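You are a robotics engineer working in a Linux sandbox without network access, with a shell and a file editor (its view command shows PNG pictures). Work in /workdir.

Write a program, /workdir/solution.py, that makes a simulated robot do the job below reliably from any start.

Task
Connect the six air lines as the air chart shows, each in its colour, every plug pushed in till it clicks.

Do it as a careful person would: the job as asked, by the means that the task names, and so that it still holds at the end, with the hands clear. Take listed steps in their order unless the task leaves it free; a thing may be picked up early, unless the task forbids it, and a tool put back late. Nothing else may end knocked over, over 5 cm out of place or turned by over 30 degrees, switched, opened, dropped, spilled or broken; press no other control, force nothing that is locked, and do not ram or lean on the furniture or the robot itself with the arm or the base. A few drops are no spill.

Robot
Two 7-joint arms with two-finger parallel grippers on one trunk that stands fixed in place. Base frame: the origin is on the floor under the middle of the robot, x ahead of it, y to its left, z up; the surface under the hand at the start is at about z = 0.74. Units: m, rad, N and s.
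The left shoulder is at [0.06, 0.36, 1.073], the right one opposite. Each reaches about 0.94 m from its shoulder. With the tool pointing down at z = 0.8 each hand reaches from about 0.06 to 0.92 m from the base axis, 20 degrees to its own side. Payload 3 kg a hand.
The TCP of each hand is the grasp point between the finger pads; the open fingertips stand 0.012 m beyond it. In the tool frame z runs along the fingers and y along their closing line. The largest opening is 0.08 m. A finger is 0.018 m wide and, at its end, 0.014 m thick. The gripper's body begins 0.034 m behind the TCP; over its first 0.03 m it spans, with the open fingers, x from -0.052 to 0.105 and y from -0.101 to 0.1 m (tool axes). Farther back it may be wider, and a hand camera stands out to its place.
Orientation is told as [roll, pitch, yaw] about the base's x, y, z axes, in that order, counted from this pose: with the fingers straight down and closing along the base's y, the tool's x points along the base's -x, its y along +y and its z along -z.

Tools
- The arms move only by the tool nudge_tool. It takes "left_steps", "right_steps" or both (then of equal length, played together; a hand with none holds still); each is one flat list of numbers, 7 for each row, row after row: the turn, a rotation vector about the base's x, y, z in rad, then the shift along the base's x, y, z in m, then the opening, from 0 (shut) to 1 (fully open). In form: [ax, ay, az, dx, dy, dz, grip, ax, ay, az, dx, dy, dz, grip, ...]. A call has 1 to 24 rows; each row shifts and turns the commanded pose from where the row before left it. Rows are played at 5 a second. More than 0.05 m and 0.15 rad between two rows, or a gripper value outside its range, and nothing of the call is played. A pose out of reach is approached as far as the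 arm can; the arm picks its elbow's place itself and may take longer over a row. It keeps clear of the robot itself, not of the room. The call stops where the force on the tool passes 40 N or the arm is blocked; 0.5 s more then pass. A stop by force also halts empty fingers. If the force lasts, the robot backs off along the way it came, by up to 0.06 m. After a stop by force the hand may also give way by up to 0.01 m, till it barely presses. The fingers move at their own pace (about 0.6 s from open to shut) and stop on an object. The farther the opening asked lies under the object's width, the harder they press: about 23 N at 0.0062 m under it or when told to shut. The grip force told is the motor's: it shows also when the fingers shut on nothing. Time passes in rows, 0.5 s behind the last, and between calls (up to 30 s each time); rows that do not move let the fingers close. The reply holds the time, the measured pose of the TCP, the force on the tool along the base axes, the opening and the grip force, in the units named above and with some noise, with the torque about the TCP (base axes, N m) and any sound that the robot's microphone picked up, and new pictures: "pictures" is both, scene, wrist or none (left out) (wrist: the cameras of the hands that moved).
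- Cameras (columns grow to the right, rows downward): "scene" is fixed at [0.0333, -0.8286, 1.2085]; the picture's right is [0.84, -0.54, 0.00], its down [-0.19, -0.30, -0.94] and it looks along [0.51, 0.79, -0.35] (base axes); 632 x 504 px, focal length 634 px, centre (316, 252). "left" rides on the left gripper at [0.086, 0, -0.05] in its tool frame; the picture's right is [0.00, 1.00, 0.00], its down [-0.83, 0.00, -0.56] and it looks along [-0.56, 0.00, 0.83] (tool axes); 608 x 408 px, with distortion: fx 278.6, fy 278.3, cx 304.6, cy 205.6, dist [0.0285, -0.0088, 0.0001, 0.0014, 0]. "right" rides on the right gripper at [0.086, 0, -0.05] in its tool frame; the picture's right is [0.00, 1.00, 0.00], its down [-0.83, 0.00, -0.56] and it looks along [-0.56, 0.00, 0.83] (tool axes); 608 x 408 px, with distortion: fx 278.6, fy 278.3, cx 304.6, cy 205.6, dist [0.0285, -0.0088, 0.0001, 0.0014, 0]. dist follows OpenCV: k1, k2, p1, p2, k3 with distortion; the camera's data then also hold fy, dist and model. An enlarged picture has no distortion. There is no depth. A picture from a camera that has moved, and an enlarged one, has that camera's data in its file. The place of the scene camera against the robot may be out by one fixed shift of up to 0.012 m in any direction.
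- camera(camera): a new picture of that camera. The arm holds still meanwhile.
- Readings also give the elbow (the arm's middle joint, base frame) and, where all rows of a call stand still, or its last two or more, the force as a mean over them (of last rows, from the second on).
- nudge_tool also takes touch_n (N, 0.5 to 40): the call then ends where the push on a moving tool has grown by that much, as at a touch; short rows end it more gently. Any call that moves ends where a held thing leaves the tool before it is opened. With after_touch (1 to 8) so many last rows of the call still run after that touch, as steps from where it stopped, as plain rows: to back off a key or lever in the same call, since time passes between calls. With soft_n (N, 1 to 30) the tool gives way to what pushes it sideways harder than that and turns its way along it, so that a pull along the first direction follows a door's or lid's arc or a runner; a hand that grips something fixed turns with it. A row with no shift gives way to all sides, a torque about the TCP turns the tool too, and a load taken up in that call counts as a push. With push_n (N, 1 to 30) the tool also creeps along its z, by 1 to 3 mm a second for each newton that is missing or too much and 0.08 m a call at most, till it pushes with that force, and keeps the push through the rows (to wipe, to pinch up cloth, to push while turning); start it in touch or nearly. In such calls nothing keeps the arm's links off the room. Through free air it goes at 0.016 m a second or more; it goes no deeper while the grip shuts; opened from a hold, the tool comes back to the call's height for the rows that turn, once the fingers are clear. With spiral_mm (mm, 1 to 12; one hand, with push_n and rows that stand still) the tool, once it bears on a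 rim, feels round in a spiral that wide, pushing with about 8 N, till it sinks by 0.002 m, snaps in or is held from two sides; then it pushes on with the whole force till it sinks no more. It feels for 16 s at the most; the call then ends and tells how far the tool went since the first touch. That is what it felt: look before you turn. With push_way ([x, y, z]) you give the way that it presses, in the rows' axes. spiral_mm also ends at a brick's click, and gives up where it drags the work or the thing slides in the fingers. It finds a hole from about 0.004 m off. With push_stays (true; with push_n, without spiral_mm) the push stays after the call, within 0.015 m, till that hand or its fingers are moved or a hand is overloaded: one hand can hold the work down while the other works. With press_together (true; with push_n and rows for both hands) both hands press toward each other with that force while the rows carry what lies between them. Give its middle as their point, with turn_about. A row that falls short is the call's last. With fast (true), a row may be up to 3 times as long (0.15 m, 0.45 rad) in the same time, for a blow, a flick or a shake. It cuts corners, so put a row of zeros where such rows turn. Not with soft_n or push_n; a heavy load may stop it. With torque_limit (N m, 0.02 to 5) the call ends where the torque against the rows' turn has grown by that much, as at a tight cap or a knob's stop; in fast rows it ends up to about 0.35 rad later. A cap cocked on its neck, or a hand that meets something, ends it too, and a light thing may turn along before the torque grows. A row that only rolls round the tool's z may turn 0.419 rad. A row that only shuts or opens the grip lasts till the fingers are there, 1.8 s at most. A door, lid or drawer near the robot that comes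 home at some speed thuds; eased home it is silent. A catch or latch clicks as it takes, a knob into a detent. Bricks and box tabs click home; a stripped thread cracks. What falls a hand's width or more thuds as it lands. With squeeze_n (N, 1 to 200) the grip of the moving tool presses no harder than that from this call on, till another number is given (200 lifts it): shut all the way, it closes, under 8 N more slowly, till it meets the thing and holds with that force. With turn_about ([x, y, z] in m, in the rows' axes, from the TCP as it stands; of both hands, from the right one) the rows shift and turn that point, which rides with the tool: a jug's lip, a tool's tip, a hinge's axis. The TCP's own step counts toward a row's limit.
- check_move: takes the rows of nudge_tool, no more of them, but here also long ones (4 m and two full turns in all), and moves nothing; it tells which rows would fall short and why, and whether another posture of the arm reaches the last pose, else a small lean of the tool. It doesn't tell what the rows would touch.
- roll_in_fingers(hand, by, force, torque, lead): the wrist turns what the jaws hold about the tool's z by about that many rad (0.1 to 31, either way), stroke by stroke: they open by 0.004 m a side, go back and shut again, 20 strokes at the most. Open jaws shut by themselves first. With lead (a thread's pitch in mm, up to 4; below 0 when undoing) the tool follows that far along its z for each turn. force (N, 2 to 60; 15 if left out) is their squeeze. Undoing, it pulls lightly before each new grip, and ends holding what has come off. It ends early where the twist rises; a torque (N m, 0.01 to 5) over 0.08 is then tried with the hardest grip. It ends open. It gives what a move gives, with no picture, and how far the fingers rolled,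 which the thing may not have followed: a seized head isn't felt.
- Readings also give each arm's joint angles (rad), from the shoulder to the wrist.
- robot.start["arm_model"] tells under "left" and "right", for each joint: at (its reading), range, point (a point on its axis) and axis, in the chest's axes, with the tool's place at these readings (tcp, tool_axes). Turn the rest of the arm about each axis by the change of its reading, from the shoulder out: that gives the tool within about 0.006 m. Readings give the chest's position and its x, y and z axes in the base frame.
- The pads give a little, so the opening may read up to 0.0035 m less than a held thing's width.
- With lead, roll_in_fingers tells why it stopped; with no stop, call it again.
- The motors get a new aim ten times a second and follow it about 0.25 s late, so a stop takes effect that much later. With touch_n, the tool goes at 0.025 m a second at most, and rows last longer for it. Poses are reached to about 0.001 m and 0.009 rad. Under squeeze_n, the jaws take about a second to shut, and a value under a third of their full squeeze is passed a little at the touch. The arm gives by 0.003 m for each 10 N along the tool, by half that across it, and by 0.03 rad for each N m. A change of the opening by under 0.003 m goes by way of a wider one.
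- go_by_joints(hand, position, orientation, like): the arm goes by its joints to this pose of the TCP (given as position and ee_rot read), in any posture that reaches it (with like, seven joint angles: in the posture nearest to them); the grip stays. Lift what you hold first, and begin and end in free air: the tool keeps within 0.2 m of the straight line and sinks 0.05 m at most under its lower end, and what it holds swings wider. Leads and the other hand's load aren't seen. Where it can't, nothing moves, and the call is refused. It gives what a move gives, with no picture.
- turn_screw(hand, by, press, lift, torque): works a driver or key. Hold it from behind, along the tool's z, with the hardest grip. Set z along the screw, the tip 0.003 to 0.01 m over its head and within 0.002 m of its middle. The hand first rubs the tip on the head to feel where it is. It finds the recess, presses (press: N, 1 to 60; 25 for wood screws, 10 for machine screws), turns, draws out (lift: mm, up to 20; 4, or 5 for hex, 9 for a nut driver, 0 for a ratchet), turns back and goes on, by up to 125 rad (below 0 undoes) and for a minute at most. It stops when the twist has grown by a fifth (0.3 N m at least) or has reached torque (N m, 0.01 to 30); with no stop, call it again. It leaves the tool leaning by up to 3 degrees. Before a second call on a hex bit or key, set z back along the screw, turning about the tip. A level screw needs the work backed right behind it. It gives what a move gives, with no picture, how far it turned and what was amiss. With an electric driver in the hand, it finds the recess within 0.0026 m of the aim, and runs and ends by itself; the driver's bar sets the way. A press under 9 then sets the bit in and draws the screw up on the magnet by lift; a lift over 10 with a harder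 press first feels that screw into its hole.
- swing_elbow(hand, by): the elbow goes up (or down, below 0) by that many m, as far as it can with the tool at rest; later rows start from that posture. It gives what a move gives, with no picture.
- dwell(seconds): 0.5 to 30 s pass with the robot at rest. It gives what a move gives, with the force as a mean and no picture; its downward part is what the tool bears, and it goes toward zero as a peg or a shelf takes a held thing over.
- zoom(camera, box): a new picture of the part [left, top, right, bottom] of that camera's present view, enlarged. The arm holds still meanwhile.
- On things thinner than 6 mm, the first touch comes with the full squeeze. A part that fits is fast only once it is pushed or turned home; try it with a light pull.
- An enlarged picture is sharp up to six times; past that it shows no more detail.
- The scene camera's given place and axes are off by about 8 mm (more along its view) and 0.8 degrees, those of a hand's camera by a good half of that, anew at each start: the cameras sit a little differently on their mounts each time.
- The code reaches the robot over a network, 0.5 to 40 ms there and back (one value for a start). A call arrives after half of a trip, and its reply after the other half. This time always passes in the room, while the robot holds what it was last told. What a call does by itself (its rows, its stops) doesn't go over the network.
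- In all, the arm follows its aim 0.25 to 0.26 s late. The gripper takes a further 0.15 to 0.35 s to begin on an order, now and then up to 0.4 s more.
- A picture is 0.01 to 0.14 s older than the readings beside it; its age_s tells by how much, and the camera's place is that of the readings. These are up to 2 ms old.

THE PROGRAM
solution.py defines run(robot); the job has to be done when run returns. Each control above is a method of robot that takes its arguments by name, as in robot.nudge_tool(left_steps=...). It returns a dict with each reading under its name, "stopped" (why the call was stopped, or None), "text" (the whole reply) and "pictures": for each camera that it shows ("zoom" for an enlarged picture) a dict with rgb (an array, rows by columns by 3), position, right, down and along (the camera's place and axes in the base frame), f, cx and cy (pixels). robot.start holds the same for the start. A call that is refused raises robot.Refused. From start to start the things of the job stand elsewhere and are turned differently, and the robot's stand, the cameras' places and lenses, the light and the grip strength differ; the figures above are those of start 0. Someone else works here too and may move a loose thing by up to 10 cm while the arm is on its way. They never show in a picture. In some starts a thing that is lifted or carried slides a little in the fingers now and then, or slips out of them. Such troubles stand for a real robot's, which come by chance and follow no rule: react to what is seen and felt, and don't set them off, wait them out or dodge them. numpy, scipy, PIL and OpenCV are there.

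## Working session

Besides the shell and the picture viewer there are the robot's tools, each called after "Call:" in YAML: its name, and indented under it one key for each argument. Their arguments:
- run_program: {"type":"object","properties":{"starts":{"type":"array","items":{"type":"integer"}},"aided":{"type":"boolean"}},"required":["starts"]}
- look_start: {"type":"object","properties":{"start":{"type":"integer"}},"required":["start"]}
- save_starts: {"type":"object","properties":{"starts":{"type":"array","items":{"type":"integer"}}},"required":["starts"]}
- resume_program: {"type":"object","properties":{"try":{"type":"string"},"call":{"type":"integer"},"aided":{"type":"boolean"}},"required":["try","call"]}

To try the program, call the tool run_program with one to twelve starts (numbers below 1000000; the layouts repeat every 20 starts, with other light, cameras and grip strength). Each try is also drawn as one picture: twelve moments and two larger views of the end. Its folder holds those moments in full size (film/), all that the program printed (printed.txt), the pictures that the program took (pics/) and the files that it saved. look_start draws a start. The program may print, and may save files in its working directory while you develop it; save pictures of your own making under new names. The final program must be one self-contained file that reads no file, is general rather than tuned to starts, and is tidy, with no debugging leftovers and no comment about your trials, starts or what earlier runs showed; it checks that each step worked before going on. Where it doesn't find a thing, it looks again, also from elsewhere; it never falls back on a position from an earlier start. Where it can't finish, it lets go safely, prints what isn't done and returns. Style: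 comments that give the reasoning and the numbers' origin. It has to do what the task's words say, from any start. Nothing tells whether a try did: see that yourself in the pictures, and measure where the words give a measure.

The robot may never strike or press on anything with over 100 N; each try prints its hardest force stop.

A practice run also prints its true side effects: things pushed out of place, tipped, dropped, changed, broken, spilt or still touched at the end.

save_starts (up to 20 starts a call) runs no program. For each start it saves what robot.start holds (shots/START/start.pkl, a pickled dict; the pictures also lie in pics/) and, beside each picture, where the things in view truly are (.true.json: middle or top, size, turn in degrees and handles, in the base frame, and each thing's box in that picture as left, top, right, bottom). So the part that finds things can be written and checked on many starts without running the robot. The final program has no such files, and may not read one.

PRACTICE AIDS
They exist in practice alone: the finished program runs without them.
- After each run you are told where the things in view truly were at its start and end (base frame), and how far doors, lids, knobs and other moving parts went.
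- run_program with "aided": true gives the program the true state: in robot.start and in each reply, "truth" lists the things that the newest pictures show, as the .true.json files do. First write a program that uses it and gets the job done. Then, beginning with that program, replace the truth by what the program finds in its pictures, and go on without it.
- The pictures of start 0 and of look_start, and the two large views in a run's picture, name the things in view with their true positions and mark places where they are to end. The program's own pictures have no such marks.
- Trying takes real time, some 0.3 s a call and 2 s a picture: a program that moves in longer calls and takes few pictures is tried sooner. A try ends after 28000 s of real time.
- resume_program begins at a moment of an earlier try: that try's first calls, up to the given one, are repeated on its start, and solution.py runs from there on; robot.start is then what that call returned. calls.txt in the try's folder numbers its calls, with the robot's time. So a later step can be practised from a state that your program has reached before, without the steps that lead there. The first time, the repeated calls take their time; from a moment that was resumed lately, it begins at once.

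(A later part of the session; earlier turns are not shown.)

```bash
cd /workdir; ls; cat build.sh; wc -l src/*.py solution.py; ls runs | tail -20
```

```text
__pycache__
build.sh
core.py
dev
pics
runs
shots
solution.py
src
start0
v
#!/bin/bash
cd /workdir; cat src/[1-5]*.py > core.py
if [ "$1" = final ]; then python - <<'P'
open('solution.py','w').write(open('core.py').read().rstrip()+'\n')
P
else cat core.py src/9_dev.py > solution.py; echo "DEV.update($1)" >> solution.py; fi
python -m py_compile solution.py
    76 src/1_head.py
   425 src/2_view.py
   141 src/3_hand.py
   397 src/4_job.py
    94 src/9_dev.py
  1134 solution.py
  2267 total
002_start0
003_start0
004_start0
005_start0
006_start0
007_start0
008_start0
009_start0
009_start1
009_start2
009_start3
010_start2
011_start2
012_start2
013_start2
014_start2
015_start2
```

```bash
cd /workdir; cat src/1_head.py; cat src/3_hand.py
```

```text
"""Connect six air lines to the ports of a pneumatic test bench.

All geometry is in the bench frame: origin on the bench top under the middle of the row
of port mouths, x into the ports, y along the row to the robot's left, z up; m, rad, N.
"""
import cv2
import numpy as np
from scipy import ndimage
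from scipy.optimize import least_squares
from scipy.sparse import csr_matrix
from scipy.sparse.csgraph import dijkstra
from scipy.spatial.transform import Rotation

# ---- The equipment. Sizes are triangulated from hand-camera pictures of the parts; where
# ---- the equipment stands is measured anew on every run.
PORT_Y = {"REGULATOR OUT": .350, "P": .269, "1": .235, "2": .201,
          "VICE A CLAMP": .129, "VICE A OPEN": .085, "VICE B CLAMP": -.085, "VICE B OPEN": -.129,
          "3": -.201, "4": -.235, "5": -.269, "BLOWER IN": -.350}
PORT_Z = .0352
PORTS = np.array([[0, y, PORT_Z] for y in PORT_Y.values()])
BORE_R = .004
BLOCK_FACE, BLOCK_TOP, BLOCKS_END = .013, .070, .390
BENCH_FRONT, BENCH_SIDE = -.253, .600
BENCH_TOP = .74                      # in the base frame, from the robot's description

# The air chart, row by row: valve port, colour of the line, where it goes to.
CHART = [("P", "blue", "REGULATOR OUT"), ("1", "red", "VICE A CLAMP"), ("2", "green", "VICE A OPEN"),
         ("4", "red", "VICE B CLAMP"), ("3", "green", "VICE B OPEN"), ("5", "yellow", "BLOWER IN")]

# A plug along its axis, from its middle: boot, coloured sleeve, brass hexagon, brass nipple.
BOOT_END, SLEEVE_END, HEX_END, NIPPLE_END, TIP = -.025, -.018, .007, .012, .025
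HOSE_R, SLEEVE_R, NIPPLE_R = .003, .0065, .003
HOSE_LENGTH = .26

# A colour as (log R/G, log G/B) less that of the bench top, which cancels light and colour cast.
TINTS = {"red": (.70, -.05), "green": (-.62, .24), "blue": (-.48, -.58), "yellow": (.08, .70)}
BRASS = (.11, .42)

# ---- The hand. An upright hand is used throughout: tilted, its camera would sweep the hoses.
GRIP_AT = -.009         # the 18 mm fingers on the rear of the sleeve keep the hand off the solenoids
GRIP_DEPTH = .0065      # TCP over the plug's axis: the fingertips stop 1 mm over the bench
NOSE = TIP - GRIP_AT    # the plug's tip ahead of the TCP
SPARE = .0055           # between each open finger and what it is about to grip
OPEN = 2 * (SLEEVE_R + SPARE)
AJAR = .019             # lets go between ports 34 mm apart without touching the neighbours
SHOULDER = {"left": np.array([.06, .36]), "right": np.array([.06, -.36])}
REACH = .76             # level distance from the shoulder; the upright hand's limit is 0.79
UPRIGHT = np.diag([-1., 1., -1.])
CAMERA_AT, CAMERA_AXIS = np.array([.086, 0, -.05]), np.array([-.562, 0, .827])


class Mishap(Exception):
    """A step did not work; the job takes a new look and goes on."""


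class Stuck(Exception):
    """The job cannot go on."""


def heading(yaw):
    return np.array([np.cos(yaw), np.sin(yaw), 0.])


def turned(xy, yaw):
    c, s = np.cos(yaw), np.sin(yaw)
    return np.asarray(xy) @ np.array([[c, s], [-s, c]])


def unit(v):
    return v / np.maximum(np.linalg.norm(v, axis=-1, keepdims=True), 1e-9)


def grid(*axes):
    return np.stack(np.meshgrid(*axes, indexing="ij"), -1)


# ---------------------------------------------------------------- the hands

class Hand:
    """One arm. Poses are (x, y, z, roll, pitch, yaw) of the TCP in the bench frame."""

    def __init__(self, arms, side):
        self.arms, self.side = arms, side
        self.outward = 1 if side == "left" else -1
        # The bench frame (x, y, z, yaw) in the base frame, then the camera's shift and turn on its seat.
        self.calibration = np.r_[0, 0, BENCH_TOP, np.zeros(7)]
        self.bench_tint = np.zeros(2, np.float32)
        self.opening = OPEN

    def reading(self, name):
        return np.array(self.arms.readings[f"{self.side}_{name}"])

    def wrapped(self, yaw):
        """The same yaw within the wrist's range, which is the wider for turns toward the other arm."""
        return (yaw + self.outward * .9 + np.pi) % (2 * np.pi) - np.pi - self.outward * .9

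    @property
    def pose(self):
        c = self.calibration
        p, (roll, pitch, yaw) = self.reading("position") - c[:3], self.reading("ee_rot")
        return np.array([*turned(p[:2], -c[3]), p[2], roll, pitch, self.wrapped(yaw - c[3])])

    @property
    def holding(self):
        return self.opening == 0 and self.reading("width") > .0015

    def reaches(self, xy):
        """Within the arm's reach, and not so far across that the other arm is in the way."""
        xy = np.asarray(xy)[..., :2]
        base = turned(xy, self.calibration[3]) + self.calibration[:2]
        return (np.linalg.norm(base - SHOULDER[self.side], axis=-1) < REACH) & (xy[..., 1] * self.outward > -.2)

    def can_stand(self, xy, yaw):
        """Whether the hand can be upright down at the bench there."""
        return self.reaches(xy) & clear_of_blocks(xy, yaw) & (-3.85 < self.wrapped(yaw) * self.outward < 1.68)

    def yaw_for(self, grip):
        """The hand's yaw for a grip: along it, or up to 24 degrees off, which the pads straighten out."""
        offsets = sorted(np.radians(np.arange(-24, 25, 3)), key=abs)
        return next((grip.yaw + off for off in offsets if self.can_stand(grip.point, grip.yaw + off)), None)

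    def rows(self, poses, step):
        to_base = Rotation.from_euler("z", self.calibration[3])
        rows, here = [], self.pose
        for pose in poses:
            pose = np.array([*pose[:5], self.wrapped(pose[5])])
            count = int(max(1, np.ceil(np.linalg.norm(pose[:3] - here[:3]) / step),
                            np.ceil(np.abs(pose[3:] - here[3:]).sum() / min(.14, 4 * step))))
            way = np.linspace(here, pose, count + 1)
            turns = Rotation.from_euler("xyz", way[:, 3:])
            rows += np.c_[to_base.apply((turns[1:] * turns[:-1].inv()).as_rotvec()),
                          to_base.apply(np.diff(way[:, :3], axis=0)), [self.opening / .08] * count].tolist()
            here = pose
        return rows

    def still(self, count):
        return [[0.] * 6 + [self.opening / .08]] * count

    def go(self, *poses, **options):
        return self.arms.move({self: poses}, **options)

    def view_from(self, *poses, **options):
        return self.arms.views_from({self: poses}, **options)[0]

    def grip(self, opening):
        self.opening = opening
        self.arms.play({self: self.still(1)})

    def rise(self, height):
        """The pose straight above, no lower than that."""
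        pose = self.pose
        pose[2] = max(pose[2], height)
        return pose


def upright(point, yaw=0., z=None):
    return np.array([point[0], point[1], point[2] if z is None else z, 0, 0, yaw])


def aimed_at(target, distance, angles):
    """The hand's pose that has the target in the middle of its camera's picture."""
    axes = Rotation.from_euler("xyz", angles).as_matrix() @ UPRIGHT
    return np.r_[target - axes @ (CAMERA_AT + distance * CAMERA_AXIS), angles]


class Arms:
    def __init__(self, robot):
        self.robot, self.readings = robot, robot.start
        self.hands = [Hand(self, "left"), Hand(self, "right")]
        self.heard = ""

    def play(self, rows, **options):
        """Play each hand's rows, in as many calls as it takes; ends at a stop."""
        count = max(len(r) for r in rows.values())
        rows = {hand: r + hand.still(count - len(r)) for hand, r in rows.items()}
        pictures = options.pop("pictures", "none")
        for first in range(0, count, 24):
            steps = {f"{hand.side}_steps": np.ravel(r[first:first + 24]).tolist() for hand, r in rows.items()}
            try:
                self.readings = self.robot.nudge_tool(**steps, **options,
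                                                      pictures=pictures if first + 24 >= count else "none")
            except self.robot.Refused as refusal:
                raise Mishap(f"a move was refused: {refusal}")
            self.heard += f" {self.readings.get('heard', '')}"
            if self.readings["stopped"]:
                break
        return self.readings

    def move(self, paths, step=.04, settle=0, **options):
        """Follow the poses. Only a move that feels its way (touch_n) may end short."""
        reply = self.play({hand: hand.rows(poses, step) + hand.still(settle) for hand, poses in paths.items()},
                          **options)
        if "touch_n" not in options:
            if reply["stopped"]:
                raise Mishap(f"a move was stopped: {reply['stopped']}")
            for hand, poses in paths.items():
                if np.linalg.norm(hand.pose[:3] - poses[-1][:3]) > .02:
                    raise Mishap(f"the {hand.side} hand fell short")
        return reply

    def views_from(self, paths, **options):
        # Pictures are up to 0.14 s old, so the hands rest for a row first.
        pictures = self.move(paths, settle=1, pictures="wrist", **options)["pictures"]
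        return [View(pictures[hand.side], hand) for hand in paths]


def clear_of_blocks(xy, yaw):
    """Whether an upright hand down at the bench there misses the blocks and the chart behind them.

    The outline is that of the gripper's body, the box on its front and the camera behind, plus 4 mm.
    """
    outline = np.array([(x, y) for x in (-.022, .022) for y in np.linspace(-.105, .105, 7)]
                       + [(x, y) for x in (-.11, -.06, .056) for y in (-.022, .022)])
    points = np.asarray(xy)[..., None, :2] + turned(outline, yaw)
    return ~((points[..., 0] > BLOCK_FACE) & (np.abs(points[..., 1]) < BLOCKS_END)).any(-1)
```

```bash
cd /workdir; cat src/2_view.py
```

```text
# ---------------------------------------------------------------- pictures

def chroma(rgb):
    log = np.log(np.asarray(rgb, np.float32) + 6)       # the 6 keeps grain in the dark colourless
    return np.stack([log[..., 0] - log[..., 1], log[..., 1] - log[..., 2]], -1)


class View:
    """A hand-camera picture, placed in the bench frame by its hand's calibration."""

    def __init__(self, picture, hand):
        self.hand, self.data = hand, picture
        self.rgb = np.asarray(picture["rgb"], np.float32)
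        self.grey = self.rgb.mean(2)
        u, _, v = np.linalg.svd(np.array([picture[k] for k in ("right", "down", "along")], float).T)
        self.axes = u @ v
        self.tints = {}

    def pose(self, calibration=None):
        """The camera's place and axes in the bench frame."""
        c = self.hand.calibration if calibration is None else calibration
        to_bench = Rotation.from_euler("z", -c[3]).as_matrix()
        place = np.asarray(self.data["position"]) + self.axes @ c[4:7]
        return to_bench @ (place - c[:3]), to_bench @ self.axes @ Rotation.from_rotvec(c[7:]).as_matrix()

    def project(self, points, calibration=None):
        place, axes = self.pose(calibration)
        p, d = (points - place) @ axes, self.data
        depth = np.maximum(p[..., 2], 1e-3)
        x, y = p[..., 0] / depth, p[..., 1] / depth
        k1, k2, p1, p2, _ = d.get("dist", np.zeros(5))
        r2 = np.minimum(x * x + y * y, 3)
        gain = 1 + k1 * r2 + k2 * r2 * r2
        x, y = (x * gain + 2 * p1 * x * y + p2 * (r2 + 2 * x * x),
                y * gain + 2 * p2 * x * y + p1 * (r2 + 2 * y * y))
        # cx and cy count from the picture's corner, array indices from the first pixel's middle.
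        return np.stack([d["cx"] - .5 + d["f"] * x, d["cy"] - .5 + d.get("fy", d["f"]) * y], -1)

    def sample(self, image, points, outside=0.):
        uv = self.project(points)
        return ndimage.map_coordinates(image, [uv[..., 1], uv[..., 0]], order=1, cval=outside)

    def colours(self, points):
        return np.stack([self.sample(self.rgb[..., k], points, np.nan) for k in range(3)], -1)

    def tint(self, name):
        """How much each pixel has that colour, 0 to 1. Brass counts as a pale yellow."""
        if name not in self.tints:
            want = np.array(BRASS if name == "brass" else TINTS[name], np.float32)
            c = chroma(cv2.GaussianBlur(self.rgb, (0, 0), .6)) - self.hand.bench_tint
            along = c @ unit(want)
            cosine = along / np.maximum(np.linalg.norm(c, axis=2), 1e-6)
            self.tints[name] = (np.clip((along / np.linalg.norm(want) - .25) / .4, 0, 1)
                                * np.clip((cosine - .75) / .12, 0, 1)).astype(np.float32)
        return self.tints[name]


# ---------------------------------------------------------------- finding the ports

def find_row(views):
    """Rough place (x, y, yaw) of the port row, from the two black vices on the light bench."""
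    side = np.array([1, -1, 1])
    front = grid([BLOCK_FACE], np.linspace(.07, .145, 6), [.012, .055]).reshape(-1, 3)
    top = grid([.02, .035], np.linspace(.07, .145, 4), [BLOCK_TOP]).reshape(-1, 3)
    light = np.array([[-.012, .075, 0], [-.012, .11, 0], [-.012, .145, 0], [.03, .01, 0], [.02, .195, .066],
                      [.02, .235, .066], [.02, .275, .066], [.02, .33, .066], [.02, .37, .066]])
    dark, light = np.vstack([front, top, front * side, top * side]), np.vstack([light, light * side])
    places = grid(np.arange(.40, .85, .005), np.arange(-.3, .3, .005), [0.]).reshape(-1, 1, 3)
    darkness = [np.clip(2.2 - 4 * v.grey / np.median(v.grey), 0, 1) for v in views]

    def mean_darkness(points):
        seen = np.array([v.sample(d, places + points, np.nan) for v, d in zip(views, darkness)])
        count = np.isfinite(seen).sum(0)
        return np.where(count > 0, np.nansum(seen, 0) / np.maximum(count, 1), .4).mean(1)

    best = (-1,)
    for yaw in np.arange(-.3, .301, .025):
        turn = Rotation.from_euler("z", yaw)
        score = mean_darkness(turn.apply(dark)) - mean_darkness(turn.apply(light))
        best = max(best, (score.max(), *places[score.argmax(), 0, :2], yaw))
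    return best[1:] if best[0] > .45 else None


def find_bores(view):
    """Pixel of each port's bore that the view shows, by port number.

    Seen on the plane of the mouths a port is a dark disc in a light ring. The whole row is
    matched first, which tells the ports apart, and then each disc's edge is fitted.
    """
    step, half = .0005, 14
    ys, zs = np.arange(-.40, .40, step), PORT_Z + np.arange(-.04, .04, step)
    plane = grid([0.], ys, zs)[0]
    flat = view.sample(view.grey, plane, np.nan)
    radius = np.linalg.norm(grid(*[np.arange(-half, half + 1) * step] * 2), axis=2)
    disc = np.clip((radius - BORE_R) / .0008 + .5, 0, 1).astype(np.float32)
    match = cv2.matchTemplate(np.nan_to_num(flat), disc, cv2.TM_CCOEFF_NORMED,
                              mask=(radius < .0072).astype(np.float32))
    match = np.pad(np.nan_to_num(match, posinf=0, neginf=0), half)
    match[ndimage.maximum_filter(np.isnan(flat), 2 * half + 1)] = 0
    near = ndimage.maximum_filter(np.clip(match - .6, 0, None), 11)
    rows = np.round((PORTS[:, 1] - ys[0]) / step).astype(int)
    votes = ndimage.gaussian_filter(sum(near[r - 44:r + 45] for r in rows), 2)
    shift, column = np.unravel_index(votes.argmax(), votes.shape)
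    angles, radii = np.arange(32) * np.pi / 16, np.arange(.002, .006, .0001)
    spokes = np.stack([0 * angles, np.cos(angles), np.sin(angles)], 1)
    circle = np.c_[spokes[:, 1:], np.ones(32)]
    found = {}
    for port, row in enumerate(rows + shift - 44):
        corner = np.array([row - 10, max(column - 10, 0)])
        window = match[corner[0]:row + 11, corner[1]:column + 11]
        if window.max() < .75:
            continue
        centre = plane[tuple(corner + np.unravel_index(window.argmax(), window.shape))].copy()
        for _ in range(2):
            profiles = view.sample(view.grey, centre + spokes[:, None] * radii[:, None])
            rise = np.clip(ndimage.gaussian_filter1d(profiles, 2, axis=1, order=1), 0, None) ** 2
            edge = rise @ radii / (rise.sum(1) + 1e-9)
            fit = np.linalg.lstsq(circle, edge, rcond=None)[0]
            centre[1:] += fit[:2]
        if np.std(circle @ fit - edge) < .0002:
            found[port] = view.project(centre)
    return found


def calibrate(hand, views):
    """Fit the bench's place and the camera's true seat on the hand to the bores in many views.

    The seat is off by several mm, a bore forgives 1 mm. The first two views face the row
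    squarely; they come first, as a rough place cannot make them mistake one port for the next.
    Returns whether the fit holds.
    """
    def bores_shown(calibration):
        hand.calibration = calibration
        return sum(len(find_bores(v)) for v in views[:2])

    guesses = [hand.calibration + np.r_[x, np.zeros(9)] for x in (0, -.012, .012, -.024, .024)]
    hand.calibration = rough = max(guesses, key=bores_shown)
    leeway = np.array([.2, .2, .05, 1.] + [.05] * 6)        # a miss of 1 pixel weighs as much as these
    for some in (views[:2], views[:2], views, views):
        sightings = [(v, b) for v in some for b in [find_bores(v)] if len(b) >= 2]
        if not sightings:
            return False
        stiffness = 1 if some is views else np.r_[[5] * 4, [50] * 6]    # two views don't show the seat

        def misses(c):
            pixels = [(v.project(PORTS[list(b)], c) - list(b.values())).ravel() for v, b in sightings]
            return np.concatenate(pixels + [(c - rough) / leeway * stiffness])

        fit = least_squares(misses, hand.calibration, loss="soft_l1", x_scale=.01)
        fit = least_squares(misses, fit.x, loss="cauchy", f_scale=.3, x_scale=.01)
        hand.calibration = fit.x
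    return len(sightings) >= 5 and np.mean(np.abs(fit.fun[:-10]) < .6) > .8 and np.abs(fit.x[4:7]).max() < .025


# ---------------------------------------------------------------- finding plugs and lines

def plug_marks():
    """What a picture should show on and beside a plug.

    Columns: place along the axis, offset toward the camera, offset sideways, whether brass
    (else the line's colour) is looked for, whether it should be there, weight.
    """
    marks = []

    def on(first, last, radius, angles, brass, there, weight):
        points = [(s, radius * np.cos(a), radius * np.sin(a))
                  for s in np.arange(first, last, .002) for a in np.radians(angles)]
        marks.extend((*p, brass, there, weight / len(points)) for p in points)

    def beside(first, last, offsets, brass, weight):
        points = [(s, 0, sign * t) for s in np.arange(first, last, .002) for t in offsets for sign in (1, -1)]
        marks.extend((*p, brass, 0, weight / len(points)) for p in points)

    on(SLEEVE_END + .001, HEX_END, SLEEVE_R, (-66, -45, 0, 45, 66), 0, 1, .30)
    on(BOOT_END - .008, SLEEVE_END, HOSE_R, (0,), 0, 1, .08)
    on(HEX_END + .001, NIPPLE_END, SLEEVE_R, (-45, -15, 15, 45), 1, 1, .14)
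    on(TIP - .007, TIP - .001, NIPPLE_R, (-25, 25), 1, 1, .10)
    beside(SLEEVE_END + .001, HEX_END, (.0072, .0085), 0, .14)
    beside(BOOT_END - .002, SLEEVE_END - .001, (.0058,), 0, .09)
    beside(NIPPLE_END + .005, TIP, (.0055,), 1, .09)
    beside(TIP + .002, TIP + .008, (.001,), 1, .06)
    return np.array(marks)


PLUG_MARKS = plug_marks()


def plug_misses(view, colour, poses, marks=PLUG_MARKS):
    """Weighted differences between a view and plugs at poses (x, y, z, yaw, rise)."""
    poses = np.atleast_2d(poses)
    yaw, rise = poses[:, 3], poses[:, 4]
    axis = np.stack([np.cos(yaw) * np.cos(rise), np.sin(yaw) * np.cos(rise), np.sin(rise)], 1)
    across = unit(np.cross(axis, view.pose()[0] - poses[:, :3]))
    points = poses[:, None, :3] + marks[:, :3] @ np.stack([axis, np.cross(across, axis), across], 1)
    brass = marks[:, 3] > 0
    seen = np.empty(points.shape[:2])
    seen[:, brass] = view.sample(view.tint("brass"), points[:, brass])
    seen[:, ~brass] = view.sample(view.tint(colour), points[:, ~brass])
    return (seen - marks[:, 4]) * np.sqrt(marks[:, 5] / marks[:, 5].sum())


class Plug:
    def __init__(self, colour, pose, misfit=0., port=None):
        self.colour, self.misfit, self.port = colour, misfit, port
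        self.centre, self.yaw, self.rise = np.array(pose[:3]), pose[3], pose[4]
        self.axis = heading(self.yaw) * np.cos(self.rise) + [0, 0, np.sin(self.rise)]
        self.pose = np.array(pose)

    def at(self, s):
        return self.centre + s * self.axis


def find_plugs(view, colour, low, high):
    """The plugs of that colour lying between two corners, best first, taken to lie flat."""
    places = grid(np.arange(low[0], high[0], .003), np.arange(low[1], high[1], .003), [SLEEVE_R]).reshape(-1, 3)
    places = places[view.sample(view.tint(colour), places) > .5]
    if not len(places):
        return []
    poses = np.array([(*p, yaw, 0) for p in places for yaw in np.radians(np.arange(-180, 180, 12))])
    misfit = np.concatenate([(plug_misses(view, colour, part, PLUG_MARKS[::2]) ** 2).sum(1)
                             for part in np.array_split(poses, len(poses) // 4000 + 1)])
    plugs = []
    while misfit.min() < .30 and len(plugs) < 12:
        pose = poses[misfit.argmin()]
        misfit[np.linalg.norm(poses[:, :2] - pose[:2], axis=1) < .011] = 1
        fit = least_squares(lambda d: plug_misses(view, colour, pose + [d[0] - 1, d[1] - 1, 0, 30 * (d[2] - 1), 0])[0],
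                            np.ones(3), diff_step=2e-4, x_scale=.002, max_nfev=15)
        d = fit.x - 1
        plugs.append(Plug(colour, pose + [d[0], d[1], 0, 30 * d[2], 0], 2 * fit.cost))
    kept = []
    for plug in sorted(plugs, key=lambda p: p.misfit):
        if plug.misfit < .22 and all(np.linalg.norm(plug.centre - k.centre) > .012 for k in kept):
            kept.append(plug)
    return kept


def locate_plug(views, guess):
    """The full pose of the plug nearest to a guess, from two close views; None if it isn't there."""
    colour, rays, yaws = guess.colour, [], []
    for view in views:
        found = [p for p in find_plugs(view, colour, guess.centre[:2] - .05, guess.centre[:2] + .05)
                 if np.cos(p.yaw - guess.yaw) > .7]
        if not found:
            return None
        plug = min(found, key=lambda p: np.linalg.norm(p.centre - guess.centre))
        rays.append((view.pose()[0], unit(plug.centre - view.pose()[0])))
        yaws.append(plug.yaw)
    across = [np.eye(3) - np.outer(d, d) for _, d in rays]
    centre = np.linalg.solve(sum(across), sum(a @ place for a, (place, _) in zip(across, rays)))
    start, scale = np.array([*centre, yaws[-1], 0]), np.array([1, 1, 1, 30, 30])
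    fit = least_squares(lambda d: np.concatenate([plug_misses(v, colour, start + scale * (d - 1))[0] for v in views]),
                        np.ones(5), diff_step=1e-4, x_scale=.002, max_nfev=30)
    plug = Plug(colour, start + scale * (fit.x - 1), 2 * fit.cost / len(views))
    return plug if plug.misfit < .2 and 0 < plug.centre[2] < .05 else None


class Grip:
    """A place to hold a line by: a plug's sleeve, or the hose so far back from there.

    end is the pose (x, y, yaw) of the sleeve at the line's nearer end.
    """

    def __init__(self, colour, point, yaw, end, plug=None, back=0.):
        self.colour, self.point, self.yaw, self.end, self.plug, self.back = colour, point, yaw, end, plug, back
        self.radius = SLEEVE_R if plug else HOSE_R


def sleeve_of(plug):
    return Grip(plug.colour, plug.at(GRIP_AT), plug.yaw, np.r_[plug.at(GRIP_AT)[:2], plug.yaw], plug)


def locate_hose(view, guess):
    """A grip on a hose from a close view along it, which tells its side offset at any height."""
    offsets = np.arange(-.009, .0091, .0005)
    patch = grid(np.arange(-.009, .0091, .001), offsets)
    points = guess.point + np.dstack([turned(patch, guess.yaw), 0 * patch[..., 0]])
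    cover = ndimage.gaussian_filter1d(view.sample(view.tint(guess.colour), points).mean(0), 4, mode="constant")
    if cover.max() < .45:
        return None
    point = guess.point + offsets[cover.argmax()] * heading(guess.yaw + np.pi / 2)
    return Grip(guess.colour, point, guess.yaw, guess.end, back=guess.back)


class Line:
    """An air line: its plugs (the left one first, if both show), its course, what lies on it.

    The hose runs from the first of the given plugs to the second, or as far as it shows.
    """

    def __init__(self, plugs, hose, bodies):
        self.colour, self.course = plugs[0].colour, np.vstack([hose, *bodies])
        self.plugs = sorted(plugs, key=lambda p: self.side(p.centre, p.yaw))
        self.loose = all(p.port is None for p in plugs)
        self.under = []
        self.grips = [sleeve_of(p) for p in self.plugs if p.port is None]
        hose = ndimage.gaussian_filter1d(hose, 3, axis=0, mode="nearest")
        for way, plug in zip((hose, hose[::-1]), plugs + [None]):
            along = np.r_[0, np.cumsum(np.linalg.norm(np.diff(way, axis=0), axis=1))]
            if along[-1] < .16 or plug and plug.port:
                continue

            def pose_at(d):
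                ahead, here, behind = way[np.searchsorted(along, [d - .012, d, d + .012])]
                return np.r_[here, np.arctan2(*(ahead - behind)[::-1])]

            # The U's legs are straight for 0.08; a line that is in a port may be held up to its bend.
            for d in np.arange(.015, .081 if self.loose else .136, .005):
                x, y, yaw = pose_at(d)
                self.grips.append(Grip(self.colour, np.array([x, y, HOSE_R]), yaw,
                                       sleeve_of(plug).end if plug else pose_at(.012), back=d + GRIP_AT - BOOT_END))

    def side(self, point, yaw):
        """+1 if the rest of the line lies to the left of that point and heading, else -1."""
        return 1 if turned(self.course.mean(0) - point[:2], -yaw)[1] > 0 else -1


class Scene:
    """The bench from above, put together from one view of each hand."""
    LOW, HIGH, CELL = np.array([-.34, -.66]), np.array([.20, .66]), .0015

    def __init__(self, views, filled):
        self.views = views
        cells = grid(*(np.arange(a, b, self.CELL) for a, b in zip(self.LOW, self.HIGH)), [HOSE_R])[:, :, 0]
        self.xy = cells[..., :2]
        left = self.xy[..., 1] > 0
        # The blocks carry brass and the chart has all four colours.
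        bench = (self.xy[..., 0] < .012) | (np.abs(self.xy[..., 1]) > BLOCKS_END + .015)
        self.maps = {c: bench * np.where(left, *(v.sample(v.tint(c), cells) for v in views)) for c in TINTS}
        self.filled = {port: colour for port, colour in filled.items() if self.shows_plug(port, colour)}
        self.lines = []
        for colour in TINTS:
            plugs = [Plug(colour, (-NIPPLE_END, PORT_Y[port], PORT_Z, 0, 0), port=port)
                     for port, c in self.filled.items() if c == colour] + self.loose_plugs(colour)
            self.lines += self.join(plugs[:2 * sum(row[1] == colour for row in CHART)])
        for line in self.lines:
            line.under = [other for other in self.lines if self.covers(other, line)]

    def cell(self, xy):
        index = np.round((np.asarray(xy) - self.LOW) / self.CELL).astype(int)
        return tuple(np.moveaxis(np.clip(index, 0, np.array(self.xy.shape[:2]) - 1), -1, 0))

    def view_of(self, y):
        return self.views[0 if y > 0 else 1]

    def shown_at(self, point, height=HOSE_R):
        """Where the line of sight through a point is at that height: by default, on the map."""
        eye = self.view_of(point[1]).pose()[0]
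        return (eye + (point - eye) * (height - eye[2]) / (point[2] - eye[2]))[:2]

    def shows_plug(self, port, colour):
        """Whether a sleeve of that colour stands out of the port; a hose may cross over it."""
        view, sleeve = self.view_of(PORT_Y[port]), np.arange(SLEEVE_END, HEX_END, .002) - NIPPLE_END
        return view.sample(view.tint(colour), grid(sleeve, PORT_Y[port] + np.array([-.003, .003]), [PORT_Z])).mean() > .25

    def loose_plugs(self, colour):
        found = (find_plugs(self.views[0], colour, (self.LOW[0], -.03), self.HIGH)
                 + find_plugs(self.views[1], colour, self.LOW, (self.HIGH[0], .03)))
        plugs = []
        for plug in sorted(found, key=lambda p: p.misfit):
            x, y = plug.centre[:2]
            on_bench = x > BENCH_FRONT - .04 and abs(y) < BENCH_SIDE + .02 and (x < 0 or abs(y) > BLOCKS_END)
            taken = [p.centre[:2] for p in plugs] + [self.shown_at(np.array([s, PORT_Y[port], PORT_Z]))
                                                     for port in self.filled for s in (-.005, -.02)]
            if on_bench and all(np.linalg.norm(plug.centre[:2] - t) > .012 for t in taken):
                plugs.append(plug)
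        return plugs

    def join(self, plugs):
        """Pair plugs of one colour by the cheapest way along that colour, under others if need be."""
        if not plugs:
            return []
        own, any_colour = self.maps[plugs[0].colour], np.max(list(self.maps.values()), 0)
        usable = ndimage.binary_dilation(any_colour > .3, iterations=4)
        cost = np.where(own > .4, 2 - ndimage.gaussian_filter(own, 1.5), np.where(any_colour > .4, 12, 25))
        number = np.full(own.shape, -1)
        number[usable] = np.arange(usable.sum())
        pairs = [(number, np.roll(number, step, (0, 1)), np.hypot(*step)) for step in ((1, 0), (0, 1), (1, 1), (1, -1))]
        edges = np.concatenate([np.c_[a[ok], b[ok], cost[ok] * length * self.CELL]
                                for a, b, length in pairs for ok in [(a >= 0) & (b >= 0)]])
        graph = csr_matrix((edges[:, 2], edges[:, :2].T.astype(int)), shape=[usable.sum()] * 2)
        places = self.xy[usable]
        ends = [np.linalg.norm(places - self.shown_at(p.at(BOOT_END)), axis=1).argmin() for p in plugs]
        far, before = dijkstra(graph, directed=False, indices=ends, return_predecessors=True)
        lines, free = [], set(range(len(plugs)))

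        def add(indices, last):
            """Enter the line, unless its plugs are just plug-like spots on a line already known."""
            own_plugs = [plugs[k] for k in indices]
            if any(all(np.linalg.norm(line.course - p.at(s)[:2], axis=1).min() < .006 for s in (0, SLEEVE_END))
                   for p in own_plugs if p.port is None for line in lines):
                return
            way = [last]
            while way[-1] != ends[indices[0]]:
                way.append(before[indices[0], way[-1]])
            free.difference_update(indices)
            lines.append(Line(own_plugs, places[way[::-1]], [self.body(p) for p in own_plugs]))

        links = [(far[i, ends[j]] + 2 * (plugs[i].misfit + plugs[j].misfit), i, j) for i in free for j in free if i < j]
        for _, i, j in sorted(links):
            # A hose is 0.26 m long, and costs about 1.3 per m where it is in plain view.
            if i in free and j in free and .15 < far[i, ends[j]] < 1.2:
                add([i, j], ends[j])
        for i in sorted(free, key=lambda k: plugs[k].misfit):       # their mates are hidden
            hose = np.r_[ends[i], np.flatnonzero((far[i] < .6) & (own[usable] > .7))]
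            add([i], hose[far[i, hose].argmax()])
        return lines

    def body(self, plug):
        return np.array([self.shown_at(plug.at(s)) for s in np.arange(BOOT_END, TIP, self.CELL)])

    def covers(self, upper, lower):
        """Whether one line lies across another: where they meet, its colour is the one seen."""
        if upper.colour == lower.colour:
            return False
        gaps = np.linalg.norm(lower.course[:, None] - upper.course, axis=2).min(1)
        meet = self.cell(lower.course[gaps < .004])
        if not len(meet[0]):
            return False
        brass = np.zeros(len(meet[0]), bool)
        if upper.colour == "yellow":            # the lower line's own brass is no sign of a cover
            for plug in lower.plugs:
                brass |= np.linalg.norm(self.xy[meet] - plug.at(.016)[:2], axis=1) < .012
        return np.sum((self.maps[upper.colour][meet] > self.maps[lower.colour][meet] + .3) & ~brass) >= 2
```

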